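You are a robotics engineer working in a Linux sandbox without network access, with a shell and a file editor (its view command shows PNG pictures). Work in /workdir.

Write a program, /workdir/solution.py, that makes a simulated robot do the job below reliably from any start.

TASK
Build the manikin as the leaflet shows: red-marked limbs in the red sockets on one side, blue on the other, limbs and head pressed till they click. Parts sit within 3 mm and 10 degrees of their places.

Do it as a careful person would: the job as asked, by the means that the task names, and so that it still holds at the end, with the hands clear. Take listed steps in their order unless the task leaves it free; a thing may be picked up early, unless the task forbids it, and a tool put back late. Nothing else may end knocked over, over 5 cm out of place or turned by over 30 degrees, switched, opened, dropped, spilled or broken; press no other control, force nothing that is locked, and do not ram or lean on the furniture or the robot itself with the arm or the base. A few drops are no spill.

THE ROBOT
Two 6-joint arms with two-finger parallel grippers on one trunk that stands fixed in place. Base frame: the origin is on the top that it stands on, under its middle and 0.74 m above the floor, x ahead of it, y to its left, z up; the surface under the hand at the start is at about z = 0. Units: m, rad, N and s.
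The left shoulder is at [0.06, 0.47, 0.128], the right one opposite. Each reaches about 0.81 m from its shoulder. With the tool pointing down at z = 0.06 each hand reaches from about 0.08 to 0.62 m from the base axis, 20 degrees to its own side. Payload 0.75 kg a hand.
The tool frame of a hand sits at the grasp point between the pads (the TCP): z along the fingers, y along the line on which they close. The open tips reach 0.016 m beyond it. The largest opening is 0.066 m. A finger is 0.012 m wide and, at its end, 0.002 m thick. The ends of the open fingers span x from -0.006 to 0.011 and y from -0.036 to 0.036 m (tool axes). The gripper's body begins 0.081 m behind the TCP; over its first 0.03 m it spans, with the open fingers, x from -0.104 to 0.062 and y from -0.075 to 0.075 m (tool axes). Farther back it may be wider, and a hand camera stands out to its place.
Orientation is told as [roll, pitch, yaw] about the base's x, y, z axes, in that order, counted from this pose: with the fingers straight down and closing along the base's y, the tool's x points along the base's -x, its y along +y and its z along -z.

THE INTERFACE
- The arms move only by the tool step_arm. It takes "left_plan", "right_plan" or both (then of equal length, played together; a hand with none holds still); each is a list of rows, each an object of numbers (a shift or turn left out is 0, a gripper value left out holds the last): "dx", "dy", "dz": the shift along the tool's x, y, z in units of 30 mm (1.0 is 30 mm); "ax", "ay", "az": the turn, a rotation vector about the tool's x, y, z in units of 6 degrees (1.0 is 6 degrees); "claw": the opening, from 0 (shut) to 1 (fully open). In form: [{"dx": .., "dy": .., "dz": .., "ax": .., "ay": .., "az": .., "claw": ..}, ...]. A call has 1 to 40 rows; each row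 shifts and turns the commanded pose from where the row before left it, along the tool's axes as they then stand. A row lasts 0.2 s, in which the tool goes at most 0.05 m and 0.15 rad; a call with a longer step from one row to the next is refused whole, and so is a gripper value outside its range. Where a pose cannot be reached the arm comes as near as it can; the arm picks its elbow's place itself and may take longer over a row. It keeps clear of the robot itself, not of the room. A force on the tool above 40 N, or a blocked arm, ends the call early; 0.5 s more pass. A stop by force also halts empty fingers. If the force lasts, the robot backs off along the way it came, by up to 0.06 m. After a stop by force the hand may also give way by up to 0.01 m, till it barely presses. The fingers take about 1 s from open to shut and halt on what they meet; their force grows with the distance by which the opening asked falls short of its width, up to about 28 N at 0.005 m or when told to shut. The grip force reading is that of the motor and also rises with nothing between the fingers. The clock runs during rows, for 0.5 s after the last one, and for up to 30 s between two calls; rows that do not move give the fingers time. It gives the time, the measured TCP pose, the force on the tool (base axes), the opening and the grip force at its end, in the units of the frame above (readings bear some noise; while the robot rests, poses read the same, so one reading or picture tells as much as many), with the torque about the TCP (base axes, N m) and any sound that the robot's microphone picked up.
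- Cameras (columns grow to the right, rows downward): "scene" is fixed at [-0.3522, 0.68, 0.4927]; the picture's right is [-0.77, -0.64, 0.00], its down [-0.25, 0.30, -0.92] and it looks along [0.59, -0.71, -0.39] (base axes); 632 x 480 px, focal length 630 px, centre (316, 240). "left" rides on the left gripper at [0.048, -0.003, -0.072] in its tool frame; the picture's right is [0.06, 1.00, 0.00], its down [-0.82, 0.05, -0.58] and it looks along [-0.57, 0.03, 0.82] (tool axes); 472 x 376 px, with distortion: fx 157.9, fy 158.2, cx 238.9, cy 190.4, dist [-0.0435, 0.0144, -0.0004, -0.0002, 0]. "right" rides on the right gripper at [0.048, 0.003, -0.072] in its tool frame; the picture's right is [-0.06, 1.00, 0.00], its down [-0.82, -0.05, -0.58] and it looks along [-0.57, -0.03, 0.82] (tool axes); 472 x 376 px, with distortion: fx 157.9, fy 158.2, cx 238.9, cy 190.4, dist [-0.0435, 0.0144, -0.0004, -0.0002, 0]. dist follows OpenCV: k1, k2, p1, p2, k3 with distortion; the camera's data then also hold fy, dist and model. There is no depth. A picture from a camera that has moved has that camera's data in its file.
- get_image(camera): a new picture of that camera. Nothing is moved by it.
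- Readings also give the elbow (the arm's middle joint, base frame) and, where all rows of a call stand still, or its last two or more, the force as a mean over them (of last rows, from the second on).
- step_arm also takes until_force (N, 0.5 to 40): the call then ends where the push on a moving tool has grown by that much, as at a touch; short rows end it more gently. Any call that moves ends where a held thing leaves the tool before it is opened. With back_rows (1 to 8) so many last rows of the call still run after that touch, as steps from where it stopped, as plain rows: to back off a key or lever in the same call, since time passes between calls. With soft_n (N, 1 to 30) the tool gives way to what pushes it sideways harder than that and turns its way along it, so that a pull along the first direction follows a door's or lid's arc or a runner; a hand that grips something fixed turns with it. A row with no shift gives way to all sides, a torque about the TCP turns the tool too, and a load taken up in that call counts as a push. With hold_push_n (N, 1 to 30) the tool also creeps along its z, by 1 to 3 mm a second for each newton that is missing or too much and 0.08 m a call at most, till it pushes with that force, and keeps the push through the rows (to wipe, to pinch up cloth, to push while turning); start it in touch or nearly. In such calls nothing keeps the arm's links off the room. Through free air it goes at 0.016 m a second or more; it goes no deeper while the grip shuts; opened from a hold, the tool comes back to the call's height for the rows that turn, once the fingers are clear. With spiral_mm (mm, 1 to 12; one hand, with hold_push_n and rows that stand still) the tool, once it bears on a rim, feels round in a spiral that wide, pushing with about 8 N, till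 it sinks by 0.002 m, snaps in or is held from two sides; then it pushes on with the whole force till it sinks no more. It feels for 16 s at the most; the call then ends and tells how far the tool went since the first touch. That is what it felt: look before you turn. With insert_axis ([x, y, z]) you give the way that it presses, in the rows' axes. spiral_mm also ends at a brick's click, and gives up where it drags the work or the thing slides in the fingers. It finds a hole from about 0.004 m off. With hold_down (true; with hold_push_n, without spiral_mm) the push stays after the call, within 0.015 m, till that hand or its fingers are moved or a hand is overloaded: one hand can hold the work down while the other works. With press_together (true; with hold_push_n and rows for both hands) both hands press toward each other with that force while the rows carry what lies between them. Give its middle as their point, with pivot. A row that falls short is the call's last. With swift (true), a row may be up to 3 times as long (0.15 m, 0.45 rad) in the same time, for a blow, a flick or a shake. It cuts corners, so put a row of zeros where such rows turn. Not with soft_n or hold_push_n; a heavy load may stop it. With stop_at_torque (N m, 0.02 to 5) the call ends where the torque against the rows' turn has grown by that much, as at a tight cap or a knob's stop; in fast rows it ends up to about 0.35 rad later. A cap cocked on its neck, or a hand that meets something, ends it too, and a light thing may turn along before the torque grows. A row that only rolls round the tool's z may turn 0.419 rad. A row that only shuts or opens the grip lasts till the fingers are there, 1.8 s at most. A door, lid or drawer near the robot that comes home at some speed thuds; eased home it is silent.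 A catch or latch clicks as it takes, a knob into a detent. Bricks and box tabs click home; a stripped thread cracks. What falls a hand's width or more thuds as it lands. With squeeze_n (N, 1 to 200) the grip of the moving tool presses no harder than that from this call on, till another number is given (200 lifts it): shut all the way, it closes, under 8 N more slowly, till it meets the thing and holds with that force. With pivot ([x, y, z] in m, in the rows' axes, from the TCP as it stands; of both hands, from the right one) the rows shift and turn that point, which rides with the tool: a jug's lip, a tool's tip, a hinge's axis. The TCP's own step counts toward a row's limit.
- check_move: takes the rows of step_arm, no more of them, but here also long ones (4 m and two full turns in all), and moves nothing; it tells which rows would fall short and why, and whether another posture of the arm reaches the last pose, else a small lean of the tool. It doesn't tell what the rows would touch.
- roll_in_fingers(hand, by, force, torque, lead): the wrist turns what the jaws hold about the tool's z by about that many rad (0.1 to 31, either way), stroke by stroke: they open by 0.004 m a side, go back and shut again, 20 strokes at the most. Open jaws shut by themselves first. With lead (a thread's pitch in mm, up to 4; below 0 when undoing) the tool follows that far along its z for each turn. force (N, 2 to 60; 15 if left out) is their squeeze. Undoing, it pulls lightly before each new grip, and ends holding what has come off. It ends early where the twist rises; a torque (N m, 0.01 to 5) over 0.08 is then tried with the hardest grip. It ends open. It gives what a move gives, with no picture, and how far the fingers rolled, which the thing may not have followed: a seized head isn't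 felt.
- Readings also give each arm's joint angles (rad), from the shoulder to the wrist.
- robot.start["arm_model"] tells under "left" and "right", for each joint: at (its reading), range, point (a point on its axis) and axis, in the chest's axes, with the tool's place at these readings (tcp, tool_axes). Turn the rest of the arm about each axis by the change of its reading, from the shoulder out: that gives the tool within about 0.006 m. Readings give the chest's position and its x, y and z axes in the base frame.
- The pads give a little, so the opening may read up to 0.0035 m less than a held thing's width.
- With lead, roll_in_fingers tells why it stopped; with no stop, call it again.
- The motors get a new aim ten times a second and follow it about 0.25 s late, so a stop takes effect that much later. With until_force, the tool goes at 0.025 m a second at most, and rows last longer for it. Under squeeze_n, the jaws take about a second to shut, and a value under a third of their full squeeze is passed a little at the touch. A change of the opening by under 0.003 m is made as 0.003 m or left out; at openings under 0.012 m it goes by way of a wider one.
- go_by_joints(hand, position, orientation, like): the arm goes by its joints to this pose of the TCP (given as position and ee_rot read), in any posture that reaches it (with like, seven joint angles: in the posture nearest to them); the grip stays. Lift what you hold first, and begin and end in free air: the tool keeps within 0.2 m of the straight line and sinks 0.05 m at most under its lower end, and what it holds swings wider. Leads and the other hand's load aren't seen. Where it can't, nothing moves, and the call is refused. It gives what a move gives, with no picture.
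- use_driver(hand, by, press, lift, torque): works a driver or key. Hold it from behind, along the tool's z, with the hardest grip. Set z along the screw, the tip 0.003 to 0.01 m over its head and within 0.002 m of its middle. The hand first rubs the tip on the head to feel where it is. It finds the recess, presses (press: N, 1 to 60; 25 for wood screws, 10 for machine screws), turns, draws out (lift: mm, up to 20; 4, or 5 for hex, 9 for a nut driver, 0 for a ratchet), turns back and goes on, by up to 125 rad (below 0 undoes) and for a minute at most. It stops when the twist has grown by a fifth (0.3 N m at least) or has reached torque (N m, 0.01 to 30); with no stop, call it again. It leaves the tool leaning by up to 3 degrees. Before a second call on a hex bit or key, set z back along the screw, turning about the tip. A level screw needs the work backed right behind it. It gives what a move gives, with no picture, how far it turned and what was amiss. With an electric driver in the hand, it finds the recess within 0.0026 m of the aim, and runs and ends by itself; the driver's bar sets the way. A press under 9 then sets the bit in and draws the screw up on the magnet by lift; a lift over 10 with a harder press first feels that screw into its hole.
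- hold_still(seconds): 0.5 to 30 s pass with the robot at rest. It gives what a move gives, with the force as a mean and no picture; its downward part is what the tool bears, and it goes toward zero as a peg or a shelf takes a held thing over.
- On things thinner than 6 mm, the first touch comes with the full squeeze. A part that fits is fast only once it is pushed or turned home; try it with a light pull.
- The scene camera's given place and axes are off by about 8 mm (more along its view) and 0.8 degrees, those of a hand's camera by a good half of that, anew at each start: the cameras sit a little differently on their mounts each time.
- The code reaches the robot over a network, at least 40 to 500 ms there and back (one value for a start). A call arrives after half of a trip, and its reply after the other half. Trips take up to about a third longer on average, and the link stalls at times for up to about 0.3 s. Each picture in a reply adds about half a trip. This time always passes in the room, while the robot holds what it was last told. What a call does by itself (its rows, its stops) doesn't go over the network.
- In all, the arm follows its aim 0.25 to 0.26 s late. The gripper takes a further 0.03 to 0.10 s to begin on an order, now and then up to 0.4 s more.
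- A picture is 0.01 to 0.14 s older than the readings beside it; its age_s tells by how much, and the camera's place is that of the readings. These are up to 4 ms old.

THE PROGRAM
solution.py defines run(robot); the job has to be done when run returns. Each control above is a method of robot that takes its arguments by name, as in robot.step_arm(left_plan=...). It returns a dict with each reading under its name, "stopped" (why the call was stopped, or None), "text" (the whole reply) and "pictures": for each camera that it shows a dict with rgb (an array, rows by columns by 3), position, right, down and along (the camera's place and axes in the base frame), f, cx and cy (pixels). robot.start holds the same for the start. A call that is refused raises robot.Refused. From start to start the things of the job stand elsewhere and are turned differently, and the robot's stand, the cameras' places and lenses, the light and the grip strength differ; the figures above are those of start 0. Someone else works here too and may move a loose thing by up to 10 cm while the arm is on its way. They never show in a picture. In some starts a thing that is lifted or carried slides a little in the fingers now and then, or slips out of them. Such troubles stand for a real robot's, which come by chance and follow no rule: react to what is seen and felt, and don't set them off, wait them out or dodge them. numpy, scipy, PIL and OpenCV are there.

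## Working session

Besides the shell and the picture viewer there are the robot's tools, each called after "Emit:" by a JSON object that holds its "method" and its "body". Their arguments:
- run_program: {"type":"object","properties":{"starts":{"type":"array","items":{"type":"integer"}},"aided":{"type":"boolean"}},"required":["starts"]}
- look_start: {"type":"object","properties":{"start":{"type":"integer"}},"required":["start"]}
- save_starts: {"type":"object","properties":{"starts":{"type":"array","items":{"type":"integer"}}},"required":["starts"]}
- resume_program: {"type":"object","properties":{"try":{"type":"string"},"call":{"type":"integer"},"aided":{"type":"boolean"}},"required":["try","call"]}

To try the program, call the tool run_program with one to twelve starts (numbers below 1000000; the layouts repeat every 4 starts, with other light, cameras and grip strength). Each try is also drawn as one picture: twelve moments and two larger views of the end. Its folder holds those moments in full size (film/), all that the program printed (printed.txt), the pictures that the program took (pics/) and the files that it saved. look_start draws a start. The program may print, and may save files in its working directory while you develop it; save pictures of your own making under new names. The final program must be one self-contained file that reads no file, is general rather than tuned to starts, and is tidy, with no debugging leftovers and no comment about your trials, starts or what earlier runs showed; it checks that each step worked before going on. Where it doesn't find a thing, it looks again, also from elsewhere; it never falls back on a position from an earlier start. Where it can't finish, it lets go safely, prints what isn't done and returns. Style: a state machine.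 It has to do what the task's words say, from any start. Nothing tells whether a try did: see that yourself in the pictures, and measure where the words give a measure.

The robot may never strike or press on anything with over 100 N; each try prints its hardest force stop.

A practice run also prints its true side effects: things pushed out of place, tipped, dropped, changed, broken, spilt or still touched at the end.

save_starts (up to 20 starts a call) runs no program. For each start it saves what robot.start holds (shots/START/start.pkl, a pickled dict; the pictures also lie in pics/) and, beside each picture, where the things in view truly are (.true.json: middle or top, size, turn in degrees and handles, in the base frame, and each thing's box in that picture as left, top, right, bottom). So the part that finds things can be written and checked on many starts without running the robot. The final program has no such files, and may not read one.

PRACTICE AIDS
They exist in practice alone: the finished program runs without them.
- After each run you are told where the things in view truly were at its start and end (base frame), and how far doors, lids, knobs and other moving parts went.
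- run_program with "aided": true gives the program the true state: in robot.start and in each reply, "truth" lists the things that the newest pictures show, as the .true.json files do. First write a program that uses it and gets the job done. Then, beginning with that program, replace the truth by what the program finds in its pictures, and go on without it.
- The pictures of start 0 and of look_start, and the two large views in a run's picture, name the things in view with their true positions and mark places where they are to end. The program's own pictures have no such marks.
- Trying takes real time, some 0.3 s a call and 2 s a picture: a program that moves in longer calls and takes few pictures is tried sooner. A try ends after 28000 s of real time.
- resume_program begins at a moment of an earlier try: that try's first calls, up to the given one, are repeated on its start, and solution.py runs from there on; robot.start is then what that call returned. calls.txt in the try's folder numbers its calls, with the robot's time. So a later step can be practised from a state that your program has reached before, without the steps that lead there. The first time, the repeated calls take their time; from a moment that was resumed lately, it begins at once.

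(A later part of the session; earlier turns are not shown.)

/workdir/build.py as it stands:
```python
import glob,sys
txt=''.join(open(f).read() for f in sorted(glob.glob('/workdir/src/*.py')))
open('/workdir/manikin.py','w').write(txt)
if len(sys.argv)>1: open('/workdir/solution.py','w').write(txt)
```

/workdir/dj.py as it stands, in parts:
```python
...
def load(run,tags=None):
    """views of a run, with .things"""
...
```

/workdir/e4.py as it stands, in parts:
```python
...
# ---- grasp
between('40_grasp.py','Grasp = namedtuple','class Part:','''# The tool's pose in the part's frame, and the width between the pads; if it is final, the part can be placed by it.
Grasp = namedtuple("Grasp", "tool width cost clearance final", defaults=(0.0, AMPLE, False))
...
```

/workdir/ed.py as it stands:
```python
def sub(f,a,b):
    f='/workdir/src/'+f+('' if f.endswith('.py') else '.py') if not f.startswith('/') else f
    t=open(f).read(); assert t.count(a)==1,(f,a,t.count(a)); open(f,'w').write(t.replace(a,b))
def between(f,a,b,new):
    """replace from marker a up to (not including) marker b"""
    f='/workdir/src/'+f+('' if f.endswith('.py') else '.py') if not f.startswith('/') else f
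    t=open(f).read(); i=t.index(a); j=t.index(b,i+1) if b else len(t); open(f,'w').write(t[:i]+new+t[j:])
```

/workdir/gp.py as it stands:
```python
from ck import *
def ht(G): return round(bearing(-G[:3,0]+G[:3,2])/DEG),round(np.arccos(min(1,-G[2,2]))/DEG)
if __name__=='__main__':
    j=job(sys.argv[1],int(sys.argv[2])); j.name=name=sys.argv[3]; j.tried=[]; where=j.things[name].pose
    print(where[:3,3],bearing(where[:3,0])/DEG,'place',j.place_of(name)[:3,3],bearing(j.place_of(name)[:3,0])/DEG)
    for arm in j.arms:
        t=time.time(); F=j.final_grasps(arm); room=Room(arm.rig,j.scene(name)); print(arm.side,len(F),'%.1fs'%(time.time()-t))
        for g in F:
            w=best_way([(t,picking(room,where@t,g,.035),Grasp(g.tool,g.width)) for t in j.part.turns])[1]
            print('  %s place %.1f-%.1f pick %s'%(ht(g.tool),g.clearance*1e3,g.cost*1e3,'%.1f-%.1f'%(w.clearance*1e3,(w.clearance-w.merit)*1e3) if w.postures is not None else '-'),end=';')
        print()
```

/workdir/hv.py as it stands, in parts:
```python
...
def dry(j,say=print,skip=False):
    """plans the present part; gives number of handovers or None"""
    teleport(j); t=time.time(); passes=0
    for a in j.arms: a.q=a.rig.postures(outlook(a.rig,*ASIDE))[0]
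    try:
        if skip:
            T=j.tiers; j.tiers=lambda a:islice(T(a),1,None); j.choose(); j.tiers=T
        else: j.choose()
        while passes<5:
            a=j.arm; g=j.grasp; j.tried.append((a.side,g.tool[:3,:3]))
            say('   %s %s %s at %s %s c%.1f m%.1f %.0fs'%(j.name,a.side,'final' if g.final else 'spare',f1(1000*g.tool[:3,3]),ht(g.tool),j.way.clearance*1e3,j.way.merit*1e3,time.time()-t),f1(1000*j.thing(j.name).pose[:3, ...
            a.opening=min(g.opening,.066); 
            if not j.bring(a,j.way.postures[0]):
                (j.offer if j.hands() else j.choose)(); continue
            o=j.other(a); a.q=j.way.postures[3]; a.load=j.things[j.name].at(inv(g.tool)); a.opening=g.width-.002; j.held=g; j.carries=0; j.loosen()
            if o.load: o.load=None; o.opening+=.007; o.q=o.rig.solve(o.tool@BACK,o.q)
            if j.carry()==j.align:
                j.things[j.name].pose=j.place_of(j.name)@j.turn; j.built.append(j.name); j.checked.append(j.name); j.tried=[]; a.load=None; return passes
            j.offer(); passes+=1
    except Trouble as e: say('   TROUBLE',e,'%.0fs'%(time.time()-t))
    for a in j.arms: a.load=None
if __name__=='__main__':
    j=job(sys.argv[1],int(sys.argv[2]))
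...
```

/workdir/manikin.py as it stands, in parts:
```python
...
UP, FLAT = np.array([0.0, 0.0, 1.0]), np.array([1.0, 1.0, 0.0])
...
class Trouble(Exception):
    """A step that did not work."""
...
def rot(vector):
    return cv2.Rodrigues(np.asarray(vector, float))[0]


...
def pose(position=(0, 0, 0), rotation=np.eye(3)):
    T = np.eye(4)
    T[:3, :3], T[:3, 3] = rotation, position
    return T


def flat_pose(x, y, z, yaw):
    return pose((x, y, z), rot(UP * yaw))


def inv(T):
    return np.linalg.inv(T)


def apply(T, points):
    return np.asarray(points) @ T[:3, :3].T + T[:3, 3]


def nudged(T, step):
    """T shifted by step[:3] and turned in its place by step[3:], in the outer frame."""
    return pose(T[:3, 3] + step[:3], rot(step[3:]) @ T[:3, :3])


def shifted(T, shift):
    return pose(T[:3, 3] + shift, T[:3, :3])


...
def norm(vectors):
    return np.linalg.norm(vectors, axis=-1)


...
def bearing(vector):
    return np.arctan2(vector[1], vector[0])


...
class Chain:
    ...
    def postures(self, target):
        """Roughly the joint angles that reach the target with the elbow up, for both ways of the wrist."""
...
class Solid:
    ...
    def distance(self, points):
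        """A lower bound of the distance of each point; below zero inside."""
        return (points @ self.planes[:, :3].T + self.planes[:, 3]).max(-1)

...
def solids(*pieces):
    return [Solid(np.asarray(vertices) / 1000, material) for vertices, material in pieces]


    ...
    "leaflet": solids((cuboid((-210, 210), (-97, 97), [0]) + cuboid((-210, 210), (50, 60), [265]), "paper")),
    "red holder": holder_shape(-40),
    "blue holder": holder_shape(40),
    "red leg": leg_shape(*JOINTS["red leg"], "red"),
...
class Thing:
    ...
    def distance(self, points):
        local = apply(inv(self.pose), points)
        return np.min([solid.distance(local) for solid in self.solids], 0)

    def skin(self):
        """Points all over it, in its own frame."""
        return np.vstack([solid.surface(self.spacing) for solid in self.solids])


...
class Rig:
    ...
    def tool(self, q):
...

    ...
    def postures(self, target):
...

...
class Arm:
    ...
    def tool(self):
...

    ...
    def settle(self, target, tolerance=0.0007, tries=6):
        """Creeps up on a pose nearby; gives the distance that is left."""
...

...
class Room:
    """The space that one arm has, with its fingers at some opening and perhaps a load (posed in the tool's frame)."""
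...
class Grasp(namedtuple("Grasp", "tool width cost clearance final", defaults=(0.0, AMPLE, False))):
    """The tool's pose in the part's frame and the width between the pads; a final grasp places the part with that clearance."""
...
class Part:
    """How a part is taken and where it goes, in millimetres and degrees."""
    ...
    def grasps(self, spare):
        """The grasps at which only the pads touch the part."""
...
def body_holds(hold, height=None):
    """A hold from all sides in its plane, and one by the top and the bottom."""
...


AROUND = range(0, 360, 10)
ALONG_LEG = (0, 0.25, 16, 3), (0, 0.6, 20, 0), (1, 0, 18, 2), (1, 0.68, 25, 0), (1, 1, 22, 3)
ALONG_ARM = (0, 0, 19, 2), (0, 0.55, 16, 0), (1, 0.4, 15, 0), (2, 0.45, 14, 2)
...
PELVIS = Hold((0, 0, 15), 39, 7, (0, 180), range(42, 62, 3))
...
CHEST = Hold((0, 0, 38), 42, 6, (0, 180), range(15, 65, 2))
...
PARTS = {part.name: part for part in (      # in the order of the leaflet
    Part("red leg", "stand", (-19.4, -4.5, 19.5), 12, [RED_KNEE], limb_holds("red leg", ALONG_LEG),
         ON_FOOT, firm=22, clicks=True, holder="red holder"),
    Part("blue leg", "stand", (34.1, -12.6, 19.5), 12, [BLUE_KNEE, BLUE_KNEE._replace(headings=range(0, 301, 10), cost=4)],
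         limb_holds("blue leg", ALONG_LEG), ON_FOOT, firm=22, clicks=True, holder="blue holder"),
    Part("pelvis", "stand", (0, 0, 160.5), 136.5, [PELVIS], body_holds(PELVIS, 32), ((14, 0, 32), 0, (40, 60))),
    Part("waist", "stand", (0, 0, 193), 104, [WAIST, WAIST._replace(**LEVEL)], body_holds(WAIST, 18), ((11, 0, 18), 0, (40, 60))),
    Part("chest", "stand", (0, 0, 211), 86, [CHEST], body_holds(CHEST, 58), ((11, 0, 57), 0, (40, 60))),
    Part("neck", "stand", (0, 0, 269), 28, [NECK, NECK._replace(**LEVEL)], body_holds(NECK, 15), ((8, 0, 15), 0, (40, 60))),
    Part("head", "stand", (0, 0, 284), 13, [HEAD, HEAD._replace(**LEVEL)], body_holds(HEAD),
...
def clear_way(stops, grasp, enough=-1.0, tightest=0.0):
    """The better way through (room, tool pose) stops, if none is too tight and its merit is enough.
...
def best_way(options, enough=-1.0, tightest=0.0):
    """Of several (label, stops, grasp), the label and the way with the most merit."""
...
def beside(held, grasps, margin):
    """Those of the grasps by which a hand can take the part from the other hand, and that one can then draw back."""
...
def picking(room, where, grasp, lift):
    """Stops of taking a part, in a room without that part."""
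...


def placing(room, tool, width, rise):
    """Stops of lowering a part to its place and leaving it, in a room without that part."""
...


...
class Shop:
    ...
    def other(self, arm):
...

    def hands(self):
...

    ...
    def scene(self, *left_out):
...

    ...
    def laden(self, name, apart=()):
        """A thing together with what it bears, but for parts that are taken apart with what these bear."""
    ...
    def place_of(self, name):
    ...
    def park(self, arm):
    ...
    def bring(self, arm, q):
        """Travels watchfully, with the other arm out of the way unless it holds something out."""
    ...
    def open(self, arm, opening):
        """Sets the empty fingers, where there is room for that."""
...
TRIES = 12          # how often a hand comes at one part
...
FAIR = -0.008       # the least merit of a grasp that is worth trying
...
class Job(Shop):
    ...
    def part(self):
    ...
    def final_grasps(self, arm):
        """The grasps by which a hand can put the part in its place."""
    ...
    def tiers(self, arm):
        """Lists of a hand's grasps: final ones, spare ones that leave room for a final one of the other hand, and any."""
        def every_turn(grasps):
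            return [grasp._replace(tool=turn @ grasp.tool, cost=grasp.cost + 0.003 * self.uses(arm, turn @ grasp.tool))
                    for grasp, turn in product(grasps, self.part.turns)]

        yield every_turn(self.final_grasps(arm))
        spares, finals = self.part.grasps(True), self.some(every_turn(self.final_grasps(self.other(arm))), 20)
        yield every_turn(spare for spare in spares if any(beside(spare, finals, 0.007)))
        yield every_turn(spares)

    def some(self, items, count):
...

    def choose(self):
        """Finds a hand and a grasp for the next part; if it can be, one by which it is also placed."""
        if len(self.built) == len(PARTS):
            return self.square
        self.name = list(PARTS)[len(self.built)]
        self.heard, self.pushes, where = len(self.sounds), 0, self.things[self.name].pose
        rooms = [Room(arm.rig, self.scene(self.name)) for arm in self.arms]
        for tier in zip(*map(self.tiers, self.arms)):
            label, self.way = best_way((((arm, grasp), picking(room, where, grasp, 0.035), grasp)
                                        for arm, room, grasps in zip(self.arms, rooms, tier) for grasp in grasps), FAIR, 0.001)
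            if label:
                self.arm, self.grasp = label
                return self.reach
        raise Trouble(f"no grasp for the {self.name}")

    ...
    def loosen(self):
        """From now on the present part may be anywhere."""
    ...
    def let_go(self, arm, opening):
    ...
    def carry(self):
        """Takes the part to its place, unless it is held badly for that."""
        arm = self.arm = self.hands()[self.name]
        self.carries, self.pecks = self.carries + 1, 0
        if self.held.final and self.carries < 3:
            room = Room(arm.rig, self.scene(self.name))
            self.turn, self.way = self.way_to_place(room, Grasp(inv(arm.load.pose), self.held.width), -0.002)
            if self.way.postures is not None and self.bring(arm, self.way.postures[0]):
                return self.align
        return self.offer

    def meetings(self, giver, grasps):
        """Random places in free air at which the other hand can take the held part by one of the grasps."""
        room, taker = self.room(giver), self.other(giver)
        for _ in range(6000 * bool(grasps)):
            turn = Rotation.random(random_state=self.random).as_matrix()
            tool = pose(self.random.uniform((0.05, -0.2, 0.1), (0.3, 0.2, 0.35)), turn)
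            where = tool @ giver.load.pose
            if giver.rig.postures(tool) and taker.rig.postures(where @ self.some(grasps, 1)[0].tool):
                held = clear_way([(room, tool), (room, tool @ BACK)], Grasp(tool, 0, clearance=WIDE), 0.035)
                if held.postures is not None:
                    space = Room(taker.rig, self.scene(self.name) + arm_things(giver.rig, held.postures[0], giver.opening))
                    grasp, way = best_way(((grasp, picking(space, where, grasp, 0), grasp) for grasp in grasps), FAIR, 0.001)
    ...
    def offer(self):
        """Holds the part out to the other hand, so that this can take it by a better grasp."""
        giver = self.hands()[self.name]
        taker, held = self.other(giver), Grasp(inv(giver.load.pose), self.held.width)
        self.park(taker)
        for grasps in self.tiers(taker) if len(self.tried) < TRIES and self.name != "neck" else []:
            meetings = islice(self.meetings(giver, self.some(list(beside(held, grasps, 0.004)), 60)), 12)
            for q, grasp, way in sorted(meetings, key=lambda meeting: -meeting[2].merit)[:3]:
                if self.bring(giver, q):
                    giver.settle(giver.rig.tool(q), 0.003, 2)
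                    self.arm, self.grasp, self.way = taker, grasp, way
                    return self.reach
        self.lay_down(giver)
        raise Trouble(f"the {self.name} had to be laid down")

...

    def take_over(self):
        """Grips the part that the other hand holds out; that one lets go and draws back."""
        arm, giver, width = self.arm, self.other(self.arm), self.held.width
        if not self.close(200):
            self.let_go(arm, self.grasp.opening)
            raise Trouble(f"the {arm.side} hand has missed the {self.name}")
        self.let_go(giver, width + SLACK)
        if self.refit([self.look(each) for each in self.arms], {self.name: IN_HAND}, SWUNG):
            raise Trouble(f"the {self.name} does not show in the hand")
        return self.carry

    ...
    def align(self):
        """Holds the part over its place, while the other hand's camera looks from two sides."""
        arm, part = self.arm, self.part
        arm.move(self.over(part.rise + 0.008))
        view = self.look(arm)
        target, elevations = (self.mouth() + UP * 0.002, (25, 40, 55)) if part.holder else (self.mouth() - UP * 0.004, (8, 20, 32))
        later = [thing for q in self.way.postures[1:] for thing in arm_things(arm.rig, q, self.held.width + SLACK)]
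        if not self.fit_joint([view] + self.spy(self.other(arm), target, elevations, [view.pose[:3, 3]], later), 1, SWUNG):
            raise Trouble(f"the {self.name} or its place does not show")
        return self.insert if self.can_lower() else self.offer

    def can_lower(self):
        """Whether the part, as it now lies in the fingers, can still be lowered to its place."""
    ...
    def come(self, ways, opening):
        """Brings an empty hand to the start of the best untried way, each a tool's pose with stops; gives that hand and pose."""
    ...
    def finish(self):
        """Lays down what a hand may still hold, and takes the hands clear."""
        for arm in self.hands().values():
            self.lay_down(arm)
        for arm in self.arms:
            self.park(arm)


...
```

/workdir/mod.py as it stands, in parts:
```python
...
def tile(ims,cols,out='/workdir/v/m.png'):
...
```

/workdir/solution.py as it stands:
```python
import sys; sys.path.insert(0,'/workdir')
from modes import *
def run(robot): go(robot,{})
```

```bash
cd /workdir && export OMP_NUM_THREADS=1 && grep -E "^#" runs/028_start28/out.txt | head -5 && cat > rl.py <<'E'
# planning feasibility on random layouts
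from hv import *
NOM={'leaflet':(.49,.08,.06,6),'stand':(.26,.02,.06,25),'red holder':(.27,.23,.06,38),'blue holder':(.26,-.19,.06,38),'chest':(.09,.2,.08,42),'pelvis':(.1,-.02,.08,42),'waist':(.1,.08,.08,42),'neck':(.1,-.1,.08,42),'head':(.09,-.2,.08,42)}
def layout(j,seed,gapmin=.02):
    r=np.random.default_rng(seed)
    while True:
        placed=[j.things['trunk']]; ok=True
        for n,(x,y,d,a) in NOM.items():
            for _ in range(30):
                j.put(n,flat_pose(x+r.uniform(-d,d),y+r.uniform(-d,d),0,(-90+r.uniform(-a,a))*DEG))
                t=j.laden(n); P=apply(t.pose,t.skin()); P=P[P[:,2]<.12]
                if all(o.distance(P).min()>(.028 if o.name=='trunk' else gapmin) for o in placed): placed.append(t); break
            else: ok=False; break
        if ok: return
def make(seed):
    j=job('028_start28',CK); layout(j,seed); return j
CK=int(os.environ.get('CK',0)) or sorted(int(l.split()[0][1:]) for l in open('runs/028_start28/out.txt') if l.startswith('#') and ' choose' in l)[0]
if __name__=='__main__':
  for seed in range(int(sys.argv[1]),int(sys.argv[2])):
    j=make(seed); res=[]; t=time.time()
    for _ in range(9):
        L=[]; p=dry(j,say=lambda *a:L.append(' '.join(map(str,a))))
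        if p is None: j.things[j.name].pose=j.place_of(j.name); j.built.append(j.name); j.tried=[]; j.loosen(); res.append('%s FAIL %s'%(j.name,L[-1].strip()))
        elif p: res.append('%s %d passes'%(j.name,p))
        elif float(L[0].split(' c')[-1].split()[0])<2.5: res.append('%s tight %s'%(j.name,L[0].split(' c')[-1].split()[0]))
    home=j.place_of('chest')@PARTS['red arm'].place
    a,_=j.come([(tool,[home@tool@BACK,home@tool]) for tool in FOREARM],FULL_OPENING)
    print(seed,'%.0fs'%(time.time()-t),'sq',a and a.side[0],res,flush=True)
E
(timeout 560 python rl.py 0 30 > v/rl0.txt 2>&1 &  timeout 560 python rl.py 30 60 > v/rl1.txt 2>&1; wait); cat v/rl0.txt v/rl1.txt | cut -c1-250
```

```text
#0 begin  t0 real0  
#2 survey  t6 real4  
#78 seek  t157 real224  
#78 choose  t157 real224  
#78 reach red leg t157 real230 w65.9 left final h-50 t60 m1.2 q[0.3 0.3 1.9 0.9 1.6 -2.3]
     NO ROUTE left 1s
0 14s sq l ['red leg tight 1.7']
1 12s sq l ['red leg tight 1.6']
     NO ROUTE left 1s
2 39s sq l ['red leg tight 1.5', 'waist 2 passes']
3 16s sq l ['red leg tight 2.2', 'pelvis tight 1.3']
     NO ROUTE left 2s
4 17s sq l ['red leg tight 1.6', 'pelvis FAIL TROUBLE no grasp for the pelvis 2s']
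5 13s sq l ['red leg tight 1.5', 'pelvis tight 2.1']
6 37s sq l ['red leg tight 2.2', 'pelvis tight 1.2', 'red arm 4 passes']
7 46s sq l ['red leg tight 2.2', 'pelvis 2 passes', 'red arm 4 passes']
8 27s sq l ['red leg tight 1.5', 'pelvis FAIL pelvis left spare at [5.7 0. 9.3] (180, 105) c10.0 m9.9 11s [125.7 -83.6 244.1]']
     NO ROUTE left 2s
9 15s sq l ['red leg tight 2.3']
10 13s sq l ['red leg tight 1.6']
     NO ROUTE left 2s
11 58s sq l ['red leg tight 2.2', 'waist 2 passes', 'red arm 1 passes']
12 15s sq l ['red leg tight 1.6', 'pelvis FAIL TROUBLE no grasp for the pelvis 2s']
13 15s sq l ['red leg tight 2.2', 'pelvis tight 1.3']
14 12s sq l ['red leg tight 1.6']
15 13s sq l ['red leg tight 1.6']
16 12s sq l ['red leg tight 1.5']
     NO ROUTE left 2s
17 15s sq l ['red leg tight 1.6']
18 18s sq l ['red leg tight 1.5', 'pelvis 2 passes']
     NO ROUTE left 2s
19 17s sq l ['red leg tight 1.5']
20 40s sq l ['red leg tight 1.1', 'pelvis FAIL pelvis left spare at [7. 0. 11.] (180, 90) c10.0 m9.9 10s [179.5 -31.5 263. ]', 'red arm 2 passes']
     NO ROUTE right 3s
21 49s sq l ['red leg tight 2.2', 'waist 2 passes', 'red arm 1 passes']
     NO ROUTE left 2s
22 16s sq l ['red leg tight 2.3', 'pelvis tight 2.4']
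     NO ROUTE left 2s
23 15s sq l ['red leg tight 1.5', 'pelvis tight 1.8']
     NO ROUTE left 2s
30 14s sq l ['red leg tight 1.5']
31 28s sq l ['red leg tight 1.1', 'pelvis FAIL TROUBLE no grasp for the pelvis 1s', 'red arm 2 passes']
     NO ROUTE left 2s
32 15s sq l ['red leg tight 1.5', 'pelvis tight 1.8']
33 14s sq l ['red leg tight 1.5']
34 49s sq l ['red leg 1 passes', 'pelvis 2 passes', 'waist 2 passes']
     NO ROUTE left 2s
35 15s sq l ['red leg tight 2.2']
     NO ROUTE right 2s
     NO ROUTE left 2s
36 35s sq l ['red leg tight 2.2', 'red arm 2 passes']
37 13s sq l ['red leg tight 1.5']
38 14s sq l ['red leg tight 1.2']
     NO ROUTE left 1s
39 14s sq l ['red leg tight 1.5']
     NO ROUTE left 2s
40 16s sq l ['red leg tight 2.2']
41 20s sq l ['red leg tight 1.6', 'pelvis 2 passes']
42 14s sq l ['red leg tight 2.3']
43 13s sq l ['red leg tight 1.5']
     NO ROUTE left 2s
44 15s sq l ['red leg tight 1.5', 'pelvis FAIL TROUBLE no grasp for the pelvis 1s']
     NO ROUTE left 2s
45 14s sq l ['red leg tight 1.5', 'pelvis FAIL TROUBLE no grasp for the pelvis 2s']
46 12s sq l ['red leg tight 1.6']
47 18s sq l ['red leg tight 1.6', 'pelvis 2 passes']
     NO ROUTE left 2s
48 15s sq l ['red leg tight 2.2']
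49 14s sq l ['red leg tight 1.2']
50 12s sq l ['red leg tight 1.5']
51 13s sq l ['red leg tight 1.6']
     NO ROUTE left 2s
52 15s sq l ['red leg tight 1.5']
53 13s sq l ['red leg tight 1.6']
     NO ROUTE left 1s
54 30s sq l ['red leg tight 2.2', 'red arm 2 passes']
     NO ROUTE left 2s
55 16s sq l ['red leg tight 2.3']
56 14s sq l ['red leg tight 1.5']
57 12s sq l ['red leg tight 1.6']
     NO ROUTE left 1s
     NO ROUTE left 1s
58 17s sq l ['red leg tight 1.6', 'red arm tight 2.1']
59 13s sq l ['red leg tight 1.6']
```

```bash
cd /workdir && export OMP_NUM_THREADS=1 && cat > rp.py <<'E'
from rl import *
def top(j,title='',extra=[]):
    im=np.full((330,330,3),255,np.uint8); k=600
    px=lambda P:np.c_[165-P[:,1]*k,290-P[:,0]*k].astype(np.int32)
    for t in j.scene()+extra:
        for s in t.solids[:1 if t.name=='trunk' else 99]:
            cv2.polylines(im,[cv2.convexHull(px(apply(t.pose,s.vertices)))],True,(0,0,255) if t.name==j.name else (255,0,0) if t in extra else (0,0,0),1)
    cv2.putText(im,title,(2,14),0,.5,(0,120,0),1); return im
if __name__=='__main__':
    from mod import tile
    ims=[]
    for seed in map(int,sys.argv[2:]):
        j=make(seed); name=sys.argv[1]
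        for n in list(PARTS)[:list(PARTS).index(name)]:
            j.name=n; j.things[n].pose=j.place_of(n); j.built.append(n); j.loosen()
        j.name=name; W=j.things[name].pose; S=j.things['stand'].pose
        print(seed,f1(1000*W[:2,3]),round(bearing(W[:3,0])/DEG),'stand',f1(1000*S[:2,3]),round(bearing(S[:3,0])/DEG),'finals',[len(j.final_grasps(a)) for a in j.arms])
        ims.append(top(j,str(seed)))
    tile(ims,4)
E
python rp.py pelvis 4 8 12 20 31 44 45 7
```

```text
4 [79.2 55. ] -54 stand [209.7 32.9] -96 finals [6, 6]
8 [116.7  3.5] -55 stand [252.5  4.7] -110 finals [6, 4]
12 [105.8 -10.7] -56 stand [221.5  2. ] -103 finals [6, 5]
20 [149.2 30.1] -132 stand [262.7  9.1] -111 finals [6, 4]
31 [102.8  1.7] -82 stand [256.7 41.3] -113 finals [6, 5]
44 [92.6 -53.9] -114 stand [219.6  0.6] -81 finals [6, 6]
45 [95. 29.8] -59 stand [297.4 21.2] -76 finals [6, 6]
7 [108.6 59.3] -65 stand [227. -4.] -71 finals [4, 6]
```

View /workdir/v/m.png

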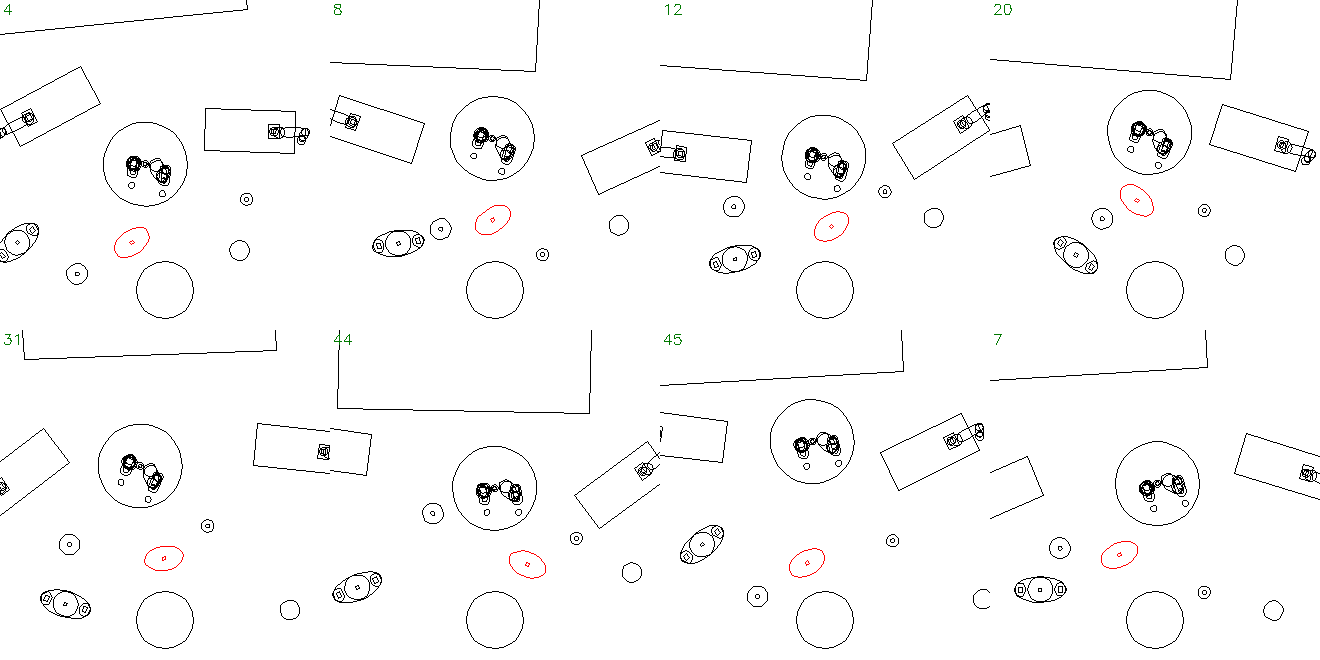

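```bash
cd /workdir && export OMP_NUM_THREADS=1 && cat > rq.py <<'E'
from rl import *
name=sys.argv[1]
for seed in map(int,sys.argv[2:]):
    j=make(seed)
    for n in list(PARTS)[:list(PARTS).index(name)]:
        j.name=n; j.things[n].pose=j.place_of(n); j.built.append(n); j.checked.append(n); j.loosen()
    print(seed,f1(1000*j.things[name].pose[:3,3]),round(bearing(j.things[name].pose[:3,0])/DEG)); dry(j)
E
python rq.py pelvis 8 20 7 18 & python rq.py "red arm" 6 7 20 > v/q2.txt; wait; cat v/q2.txt
```

```text
8 [116.7  3.5  0. ] -55
   pelvis left spare at [5.7 0. 20.7] (0, 15) c10.0 m10.0 1s [116.7  3.5  0. ]
   pelvis right spare at [-8. -4. 16.] (-45, 90) c9.7 m9.7 3s [227.9 -66.4 241. ]
   pelvis left spare at [4.1 -0. 22. ] (180, 60) c10.0 m9.9 6s [117.2 -58.9 206.3]
   pelvis right spare at [-8. 4. 16.] (45, 90) c9.7 m9.7 8s [70.8 85.4 249. ]
   pelvis left spare at [5.7 0. 9.3] (180, 105) c10.0 m9.9 11s [125.7 -83.6 244.1]
20 [149.2 30.1  0. ] -132
   pelvis left spare at [5.7 0. 20.7] (0, 15) c10.0 m10.0 1s [149.2 30.1  0. ]
   pelvis right spare at [-8. -4. 16.] (-45, 90) c9.8 m9.7 3s [248.4 80.9 264.7]
   pelvis left spare at [5.7 -0. 20.7] (180, 75) c10.0 m9.9 5s [129.7 -59.1 326.1]
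   pelvis right spare at [-8.5 2.8 16. ] (-90, 90) c9.7 m9.6 7s [176.6 -26.7 235.8]
   pelvis left spare at [7. 0. 11.] (180, 90) c10.0 m9.9 9s [179.5 -31.5 263. ]
7 [108.6 59.3  0. ] -65
   pelvis left spare at [-0.  0. 23.1] (0, 30) c10.0 m8.8 1s [108.6 59.3  0. ]
   pelvis right spare at [8.8 -1.8 16. ] (-120, 90) c9.9 m9.9 3s [166.8 46.7 221.2]
   pelvis left final at [-2.9 0. 22.5] (0, 51) c10.0 m8.6 5s [88.9 -152.8 272.5]
18 [167.4 -79.1  0. ] -100
   pelvis right spare at [-2.1 0. 22.8] (180, 15) c10.0 m9.7 1s [167.4 -79.1  0. ]
   pelvis left spare at [-8. 4. 16.] (45, 90) c9.3 m9.1 3s [241.2 -47. 351.5]
   pelvis right final at [2.9 -0. 22.5] (180, 51) c10.0 m9.2 5s [102.3 -188.5 204.3]
6 [194.3 323.7 105. ] -65
   red arm left spare at [-32.9 -0.4 32.2] (-180, 2) c10.0 m10.0 6s [194.3 323.7 105. ]
   red arm right spare at [2.6 2.4 -0.5] (-30, 159) c10.0 m8.0 12s [111.8 -89.2 304.7]
   red arm left spare at [-28.1 -11.6 25.2] (21, 64) c10.0 m10.0 16s [90.7 -3.1 336.1]
   red arm right spare at [-60.4 10.  48.8] (-39, 72) c9.2 m8.4 22s [94.7 169. 144.6]
   red arm left final at [-11.4 -2.5 13.4] (10, 100) c2.7 m2.5 24s [110.2 49.2 282.2]
7 [195.3 305.5 105. ] -67
   red arm left spare at [-32.9 -0.4 32.2] (-180, 2) c10.0 m10.0 5s [195.3 305.5 105. ]
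   red arm right spare at [2.6 2.4 -0.5] (-30, 159) c10.0 m8.0 12s [111.8 -89.2 304.7]
   red arm left spare at [-28.3 -4.9 32.2] (162, 33) c10.0 m10.0 16s [59.4 -137.6 255.9]
   red arm right spare at [-63.3  6.9 97.5] (-59, 62) c10.0 m8.0 23s [182.3 123.9 279.5]
   red arm left final at [-11.2 -2.4 14.2] (10, 95) c3.1 m2.8 26s [231.8 154.8 107.4]
20 [211.7 327. 105. ] -75
   red arm left spare at [-20.6  1.8 29.6] (-23, 26) c10.0 m10.0 5s [211.7 327. 105. ]
   red arm right spare at [-60.5 -10.2 48.9] (37, 72) c8.8 m8.6 12s [137.3 -80.8 275.6]
   red arm left final at [-11.4  0.9 13.4] (-10, 100) c2.8 m2.4 14s [56.3 204.1 252.8]
```

```bash
cd /workdir && export OMP_NUM_THREADS=1 && cat > rr.py <<'E'
from rl import *
for seed in map(int,sys.argv[1:]):
    j=make(seed); print(seed)
    for _ in range(9): dry(j,say=lambda *a:print(*a) if j.name in os.environ.get('W',j.name) else None)
E
W="red leg,red arm,chest,waist,pelvis" python rr.py 0 9 17 | cut -c1-120
```

```text
0
   red leg left final at [-3.9 8. 80.6] (-50, 60) c1.7 m1.1 1s [285.4 212.6 20. ]
   pelvis right final at [2.9 -0. 22.5] (180, 51) c10.0 m9.6 0s [118.5 -38.6  0. ]
   waist left final at [-0.5 -1.8 20.7] (75, 35) c4.2 m4.1 2s [97.7 142.3  0. ]
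   chest left final at [1.6 0. 45. ] (0, 21) c10.0 m9.5 0s [38.1 258.1  0. ]
   red arm left final at [-10.5 -2.3 15.8] (10, 85) c3.7 m2.5 0s [280.5 297.5 105. ]
9
   red leg left final at [-3.1 -1.3 81.4] (50, 52) c2.3 m1.8 1s [286.8 243.8 20. ]
   pelvis right final at [2.5 -0. 22.7] (180, 48) c6.3 m3.4 0s [145.5 -49.5  0. ]
   waist left final at [0.9 1.6 20.7] (-120, 35) c4.2 m4.2 2s [67.9 118.5  0. ]
   chest left final at [0.3 0. 45.2] (0, 31) c10.0 m9.9 0s [10.9 252.9  0. ]
   red arm left final at [-10.5 -2.3 15.8] (10, 85) c3.6 m2.2 0s [336.7 312.6 105. ]
17
   red leg left final at [-3.9 8. 80.6] (-50, 60) c1.6 m1.2 1s [275.3 200.6 20. ]
   pelvis right final at [2.5 -0. 22.7] (180, 48) c6.3 m4.2 0s [102.3 -55.3  0. ]
   waist left final at [1.1 4.2 19.8] (-105, 50) c4.8 m4.6 2s [96.7 104.5  0. ]
   chest right final at [3.5 -0. 44.3] (180, 63) c10.0 m1.5 0s [23.4 279.6  0. ]
   red arm left final at [-10.  0.6 16.5] (-10, 80) c3.9 m3.4 0s [249. 281.4 105. ]
```

```bash
cd /workdir && export OMP_NUM_THREADS=1 && cat > rs.py <<'E'
# which extra spare holds can pick the pelvis / chest near the trunk
from rl import *
name=sys.argv[1]
H={'pelvis':{'plain':PARTS['pelvis'].spares,
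 'obl25':[Hold((0,0,15),42.5,7,(-25,25,155,205),range(-75,76,15))],
 'obl40':[Hold((0,0,15),47,7,(-40,40,140,220),range(-75,76,15))],
 'obl60':[Hold((0,0,17),54,7,(-60,60,120,240),range(-75,76,15))],
 'roll20':[Hold((0,0,19),40,7,(0,180),range(-75,76,15),0,(0,s*.36,1)) for s in(-1,1)],
 'roll12':[Hold((0,0,18),39,7,(0,180),range(-75,76,15),0,(0,s*.21,1)) for s in(-1,1)]}}[name]
G={}
for k,h in H.items():
    p=Part(name,'stand',(0,0,0),1,[],h,((0,0,0),0,[])); G[k]=p.grasps(True); print(k,len(G[k]))
for seed in map(int,sys.argv[2:]):
    j=make(seed)
    for n in list(PARTS)[:list(PARTS).index(name)]:
        j.name=n; j.things[n].pose=j.place_of(n); j.built.append(n); j.checked.append(n); j.loosen()
    W=j.things[name].pose; rooms=[Room(a.rig,j.scene(name)) for a in j.arms]
    print(seed,f1(1000*W[:2,3]),round(bearing(W[:3,0])/DEG),{k:round(1e3*float(best_way(((0,picking(r,W,g,.035),g) for r in rooms for g in gs),FAIR,.001)[1].clearance)) for k,gs in G.items()})
E
python rs.py pelvis 4 12 31 44 45
```

```text
plain 96
obl25 44
obl40 44
obl60 44
roll20 0
roll12 14
4 [79.2 55. ] -54 {'plain': -1000, 'obl25': 6, 'obl40': 8, 'obl60': 10, 'roll20': -1000, 'roll12': -1000}
12 [105.8 -10.7] -56 {'plain': -1000, 'obl25': 10, 'obl40': -1000, 'obl60': 3, 'roll20': -1000, 'roll12': -1000}
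31 [102.8  1.7] -82 {'plain': -1000, 'obl25': 10, 'obl40': 10, 'obl60': 10, 'roll20': -1000, 'roll12': 5}
44 [92.6 -53.9] -114 {'plain': -1000, 'obl25': 10, 'obl40': 10, 'obl60': 10, 'roll20': -1000, 'roll12': 8}
45 [95. 29.8] -59 {'plain': -1000, 'obl25': 10, 'obl40': 10, 'obl60': 10, 'roll20': -1000, 'roll12': -1000}
```

```bash
cd /workdir && export OMP_NUM_THREADS=1 && cat > /tmp/e.py <<'E'
from ed import *
sub('40_grasp','''AROUND = range(0, 360, 10)
''','''def askew_hold(hold, angle, width):
    """A hold of an oval part that is turned to either side, for where the fingers have no room otherwise."""
    return hold._replace(width=width, headings=(-angle, angle, 180 - angle, 180 + angle), tilts=range(-75, 76, 15), cost=angle / 8)


AROUND = range(0, 360, 10)
''')
sub('40_grasp','''[PELVIS], body_holds(PELVIS, 32), ((14, 0, 32), 0, (40, 60))),''','''[PELVIS],
         body_holds(PELVIS, 32) + [askew_hold(PELVIS, 25, 42.5), askew_hold(PELVIS, 45, 49)], ((14, 0, 32), 0, (40, 60))),''')
sub('40_grasp','''[CHEST], body_holds(CHEST, 58), ((11, 0, 57), 0, (40, 60))),''','''[CHEST],
         body_holds(CHEST, 58) + [askew_hold(CHEST, 25, 46)], ((11, 0, 57), 0, (40, 60))),''')
between('70_job','''        """Lists of a hand's grasps:''','''        def every_turn''','''        """Lists of a hand's grasps: final ones, spare ones after which the part has to change hands once, or twice, and any."""
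''')
between('70_job','''        spares, finals = self.part.grasps(True)''','''        yield every_turn(spares)''','''        spares = self.part.grasps(True)
        for later in (self.some(grasps, 20) for grasps in islice(self.tiers(self.other(arm)), 2)):
            yield every_turn(spare for spare in spares if any(beside(spare, later, 0.007)))
''')
between('70_job','''    def choose(self):''','''            if label:''','''    def best_pick(self, where, tier):
        """The best hand with its grasp for the part in some pose, from a list of grasps for each hand, and the way."""
        rooms = [Room(arm.rig, self.scene(self.name)) for arm in self.arms]
        return best_way((((arm, grasp), picking(room, where, grasp, 0.035), grasp)
                         for arm, room, grasps in zip(self.arms, rooms, tier) for grasp in grasps), FAIR, 0.001)

    def choose(self):
        """Finds a hand and a grasp for the next part; if it can be, one by which it is also placed."""
        if len(self.built) == len(PARTS):
            return self.square
        self.name = list(PARTS)[len(self.built)]
        self.heard, self.pushes = len(self.sounds), 0
        for tier in zip(*map(self.tiers, self.arms)):
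            label, self.way = self.best_pick(self.things[self.name].pose, tier)
''')
sub('70_job','''                return self.align
        return self.offer
''','''                return self.align
        return self.regrasp

    def regrasp(self):
        """Stands the held part on a spot where it can be taken by a final grasp; a limb can't stand."""
        arm = self.hands()[self.name]
        self.park(self.other(arm))
        if not self.part.holder and len(self.tried) < TRIES:
            finals = [next(self.tiers(each)) for each in self.arms]
            spots = islice(self.spots(arm, np.zeros(2000)), 30)
            if self.lay_down(arm, (spot for spot in spots if self.best_pick(spot[0], finals)[1].merit > 0.002)):
                return self.choose
        return self.offer
''')
sub('70_job','''        return self.insert if self.can_lower() else self.offer''','''        return self.insert if self.can_lower() else self.regrasp''')
between('70_job','''        self.lay_down(giver)
''','''    def take_over''','''        self.rid(giver)
        raise Trouble(f"the {self.name} had to be laid down")

    def spots(self, arm, leans):
        """Random poses on free spots of the table in which the held part, leaning so far, can be left; each with its way."""
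        room, thing = self.room(arm), arm.load
        for lean in leans:
            x, y, yaw, roll = self.random.uniform((0.05, -0.3, -np.pi, -np.pi), (0.35, 0.3, np.pi, np.pi))
            where = flat_pose(x, y, 0, yaw) @ pose(rotation=rot((lean, 0, 0)) @ rot(UP * roll))
            where = shifted(where, UP * (0.002 - apply(where, thing.corners)[:, 2].min()))
            if room.tree.query(apply(where, thing.middle))[0] > thing.radius + 0.015:
                way = clear_way(placing(room, where @ inv(thing.pose), self.held.opening, 0.02), Grasp(where, 0), 0.005)
                if way.postures is not None:
                    yield where, way

    def lay_down(self, arm, spots):
        """Leaves the held part on one of the spots; tells whether it could be brought to any."""
        for where, way in islice(spots, 6):
            if self.bring(arm, way.postures[0]):
                arm.settle(where @ inv(arm.load.pose), 0.002, 2)
                self.things[self.name].pose = where
                self.let_go(arm, self.held.opening)
                return True
        return False

    def rid(self, arm):
        """Lays the held part down anywhere: a limb as flat, and another part as upright as it can be."""
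        leans = (np.pi / 2 if self.part.holder else 0) + np.linspace(0, 1, 3000) ** 2 * self.random.uniform(-np.pi, np.pi, 3000)
        if not self.lay_down(arm, self.spots(arm, leans)):
            raise Trouble(f"no room to lay the {self.name} down")

''')
sub('70_job','''            self.lay_down(arm)
''','''            self.rid(arm)
''')
sub('/workdir/hv.py','''            j.offer(); passes+=1''','''            passes+=1; nx=j.regrasp()()
            if j.arm.load is None and not j.hands(): say('     stood',f1(1000*j.things[j.name].pose[:3,3]))''')
sub('/workdir/hv.py','passes<5','passes<7')
E
PYTHONPATH=. python /tmp/e.py; python build.py;  python rq.py pelvis 8 20 7 18 4 12 31 44 45 & python rq.py "red arm" 6 7 20 > v/q2.txt; python rq.py waist 2 11 21 34 >> v/q2.txt; wait; cat v/q2.txt
```

```text
8 [116.7  3.5  0. ] -55
   pelvis right spare at [5.7 0. 20.7] (0, 15) c9.2 m9.2 4s [116.7  3.5  0. ]
     stood [275.5 -135.8  2. ]
   pelvis right final at [2.9 -0. 22.5] (180, 51) c10.0 m8.6 5s [275.5 -135.8  2. ]
20 [149.2 30.1  0. ] -132
   pelvis right spare at [-2.1 0. 22.8] (180, 15) c10.0 m10.0 3s [149.2 30.1  0. ]
     stood [57.2 -202.   2. ]
   pelvis right final at [2.9 -0. 22.5] (180, 51) c10.0 m8.3 4s [57.2 -202.   2. ]
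7 [108.6 59.3  0. ] -65
   pelvis left spare at [-0.  0. 23.1] (0, 30) c10.0 m8.8 4s [108.6 59.3  0. ]
     stood [101.9 51.8  2. ]
   pelvis left final at [-2.5 0. 22.7] (0, 48) c5.5 m3.9 5s [101.9 51.8  2. ]
18 [167.4 -79.1  0. ] -100
   pelvis right spare at [-2.1 0. 22.8] (180, 15) c10.0 m9.7 4s [167.4 -79.1  0. ]
     stood [328.7 -260.4  2. ]
   pelvis right final at [2.9 -0. 22.5] (180, 51) c10.0 m9.3 5s [328.7 -260.4  2. ]
4 [79.2 55.  0. ] -54
   pelvis left spare at [-0.  0. 23.1] (-45, 30) c10.0 m3.1 5s [79.2 55.  0. ]
     stood [344.2 44.7  2. ]
   pelvis right final at [2.9 -0. 22.5] (180, 51) c10.0 m8.8 6s [344.2 44.7  2. ]
12 [105.8 -10.7  0. ] -56
   pelvis right spare at [-1.9 -0.9 22.8] (-155, 15) c10.0 m6.8 4s [105.8 -10.7  0. ]
     stood [52. -190.3  2. ]
   pelvis right final at [2.5 -0. 22.7] (180, 48) c6.3 m3.0 6s [52. -190.3  2. ]
31 [102.8  1.7  0. ] -82
   pelvis left spare at [-1.9 0.9 22.8] (-25, 45) c10.0 m5.6 4s [102.8  1.7  0. ]
     stood [110.4 282.  2. ]
   pelvis left final at [-2.5 0. 22.7] (0, 48) c5.9 m5.6 7s [110.4 282.  2. ]
44 [92.6 -53.9  0. ] -114
   pelvis right spare at [4.  4. 20.7] (45, 15) c10.0 m4.2 4s [92.6 -53.9  0. ]
     stood [347.7 -290.5  2. ]
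   pelvis right final at [3.3 -0. 22.4] (180, 54) c10.0 m9.4 6s [347.7 -290.5  2. ]
45 [95. 29.8 0. ] -59
   pelvis right spare at [6.3 2.9 19.1] (25, 30) c10.0 m6.8 4s [95. 29.8 0. ]
     stood [144.8 -190.4  2. ]
   pelvis left final at [-2.9 0. 22.5] (0, 51) c10.0 m8.5 6s [144.8 -190.4  2. ]
6 [194.3 323.7 105. ] -65
   red arm left spare at [-27.9  1.9 32.8] (-171, 26) c10.0 m10.0 11s [194.3 323.7 105. ]
   red arm right spare at [-63.4 -11.2 89.9] (86, 65) c10.0 m8.0 17s [160.3 151.3 185.9]
   red arm left final at [-10.9  0.8 15. ] (-10, 90) c3.0 m2.3 19s [-39. -102.4 380.3]
7 [195.3 305.5 105. ] -67
   red arm left spare at [-20.5 -0.5 29.8] (-2, 24) c10.0 m10.0 12s [195.3 305.5 105. ]
   red arm right spare at [-60.5 -10.2 48.9] (37, 72) c9.0 m8.8 18s [85.3 -117.3 233.1]
   red arm left final at [-11.4  0.9 13.4] (-10, 100) c2.6 m2.5 20s [56.3 204.1 252.8]
20 [211.7 327. 105. ] -75
   red arm left spare at [-20.6  1.8 29.6] (-23, 26) c10.0 m10.0 11s [211.7 327. 105. ]
   red arm right spare at [-60.5 -10.2 48.9] (37, 72) c8.8 m8.6 17s [156.1 34.7 260. ]
   red arm left final at [-11.4  0.9 13.4] (-10, 100) c2.8 m2.4 20s [56.3 204.1 252.8]
2 [102.7 95.  0. ] -60
   waist left spare at [-3.9 -1. 20. ] (-165, 0) c10.0 m10.0 18s [102.7 95.  0. ]
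     stood [132.9 204.5  2. ]
   waist left final at [-1.9 0. 20.7] (0, 35) c4.2 m4.2 22s [132.9 204.5  2. ]
11 [75.3 75.  0. ] -56
   waist left spare at [0.  6.2 18.7] (90, 15) c9.1 m9.0 16s [75.3 75.  0. ]
     stood [311.8 105.4  2. ]
   waist left final at [1.8 0.5 20.7] (-165, 35) c4.2 m4.0 20s [311.8 105.4  2. ]
21 [99.6 88.4 0. ] -100
   waist left spare at [-3.9 1. 20. ] (165, 0) c10.0 m10.0 17s [99.6 88.4 0. ]
     stood [110. 220.6  2. ]
   waist left final at [1.8 0.5 20.7] (-165, 35) c4.2 m4.1 22s [110. 220.6  2. ]
34 [69.6 90.4 0. ] -110
   waist left spare at [-3.9 1. 20. ] (165, 0) c9.9 m9.9 16s [69.6 90.4 0. ]
     stood [110. 220.6  2. ]
   waist left final at [-0. -4.3 19.8] (90, 50) c4.9 m4.5 20s [110. 220.6  2. ]
```

```bash
cd /workdir && export OMP_NUM_THREADS=1 && grep -H "MOVED" runs/02[2-8]_*/out.txt | sed 's/runs.//; s/.out.txt:!!MOVED//' | python -c "
import sys,re,numpy as np
for l in sys.stdin:
    m=re.findall(r'\[([^\]]*)\] (\S+) (\S+)',l); a,b=[np.array(eval(x[0])) for x in m]
    if np.linalg.norm(a-b)>.025 and m[0][2]==m[1][2]=='0' and abs(a[2]-b[2])<.002: print(l.strip(),'d %.0f r %.0f'%(1e3*np.linalg.norm(a-b),1e3*np.hypot(*b[:2])))
"
cat > rm.py <<'E'
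# one part is moved up to 10 cm
from rl import *
from rp import top
if __name__=='__main__':
  for seed in range(int(sys.argv[1]),int(sys.argv[2])):
    j=make(seed//5); r=np.random.default_rng(seed); name=['pelvis','waist','chest','neck','head'][seed%5]
    for n in list(PARTS)[:list(PARTS).index(name)]:
        j.name=n; j.things[n].pose=j.place_of(n); j.built.append(n); j.checked.append(n); j.loosen()
    T=j.things[name].pose
    while True:
        a=r.uniform(0,7); j.things[name].pose=nudged(T,np.r_[r.uniform(.04,.1)*np.array([np.cos(a),np.sin(a),0]),0,0,r.uniform(-.5,.5)]); t=j.things[name]; P=apply(t.pose,t.skin())
        g=min((o.distance(P).min(),o.name) for o in j.scene(name))
        if g[0]>.008: break
    L=[]; W=t.pose; p=dry(j,say=lambda *a:L.append(' '.join(map(str,a))))
    if p!=0: print(seed,name,f1(1000*W[:2,3]),'r%.0f'%(1e3*norm(W[:2,3])),round(bearing(W[:3,0])/DEG),'gap %.0f %s'%(g[0]*1e3,g[1]),p,'' if p else L[-1],flush=True)
E
(timeout 500 python rm.py 0 120 > v/rl0.txt 2>&1 &  timeout 500 python rm.py 120 240 > v/rl1.txt 2>&1; wait); cat v/rl0.txt v/rl1.txt | cut -c1-150
```

```text
022_start1 #563 head [0.048, -0.128, 0.02] -117.0 0 -> [0.146, -0.148, 0.02] -116.0 0 d 100 r 208
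025_start19 #502 head [0.152, -0.272, 0.02] -74.0 0 -> [0.103, -0.258, 0.02] -69.0 0 d 51 r 278
025_start3 #316 waist [0.108, 0.078, 0.009] -115.0 0 -> [0.159, 0.072, 0.009] -115.0 0 d 51 r 175
026_start1 #113 pelvis [0.15, 0.027, 0.016] -83.0 0 -> [0.098, 0.026, 0.016] -125.0 0 d 52 r 101
026_start1 #301 neck [0.131, -0.047, 0.008] -103.0 0 -> [0.116, -0.026, 0.008] -149.0 0 d 26 r 119
026_start6 #352 chest [0.016, 0.186, 0.029] -102.0 0 -> [0.063, 0.205, 0.029] -104.0 0 d 51 r 214
027_start24 #668 chest [0.04, 0.226, 0.029] -58.0 0 -> [0.049, 0.285, 0.029] -59.0 0 d 60 r 289
028_start33 #369 waist [0.071, 0.064, 0.009] -104.0 0 -> [0.017, 0.095, 0.009] -109.0 0 d 62 r 97
5 pelvis [84.6 -42.2] r94 -86 gap 24 trunk 1 
6 waist [86.1 98.2] r131 -116 gap 25 chest 1 
15 pelvis [79.8 2. ] r80 -98 gap 12 trunk None    TROUBLE no grasp for the pelvis 5s
35 pelvis [60.4 106.6] r122 -40 gap 20 chest 1 
     NO ROUTE right 2s
58 neck [79.8 -48.7] r93 -145 gap 35 trunk 1 
60 pelvis [79. 21.2] r82 -81 gap 14 trunk None    TROUBLE no grasp for the pelvis 5s
65 pelvis [211.5 79.8] r226 -94 gap 11 stand 1 
80 pelvis [165.9 -113.3] r201 -77 gap 17 neck 1 
120 pelvis [87.6 -50.6] r101 -101 gap 32 trunk 1 
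132 chest [111.8 338.9] r357 -98 gap 83 red holder 1 
140 pelvis [91.1 -34.6] r97 -72 gap 22 stand 1 
145 pelvis [79.8 -46.2] r92 -41 gap 13 trunk 1 
150 pelvis [64.7 66.4] r93 -94 gap 18 trunk 1 
155 pelvis [51.4 75.3] r91 -90 gap 15 trunk 1 
185 pelvis [123.3 36. ] r128 -57 gap 40 waist 1 
190 pelvis [82.2 -23. ] r85 -88 gap 16 trunk 1 
230 pelvis [214.5 -85.3] r231 -99 gap 20 blue holder 1 
235 pelvis [41. -80.8] r91 -47 gap 12 trunk 1 
```

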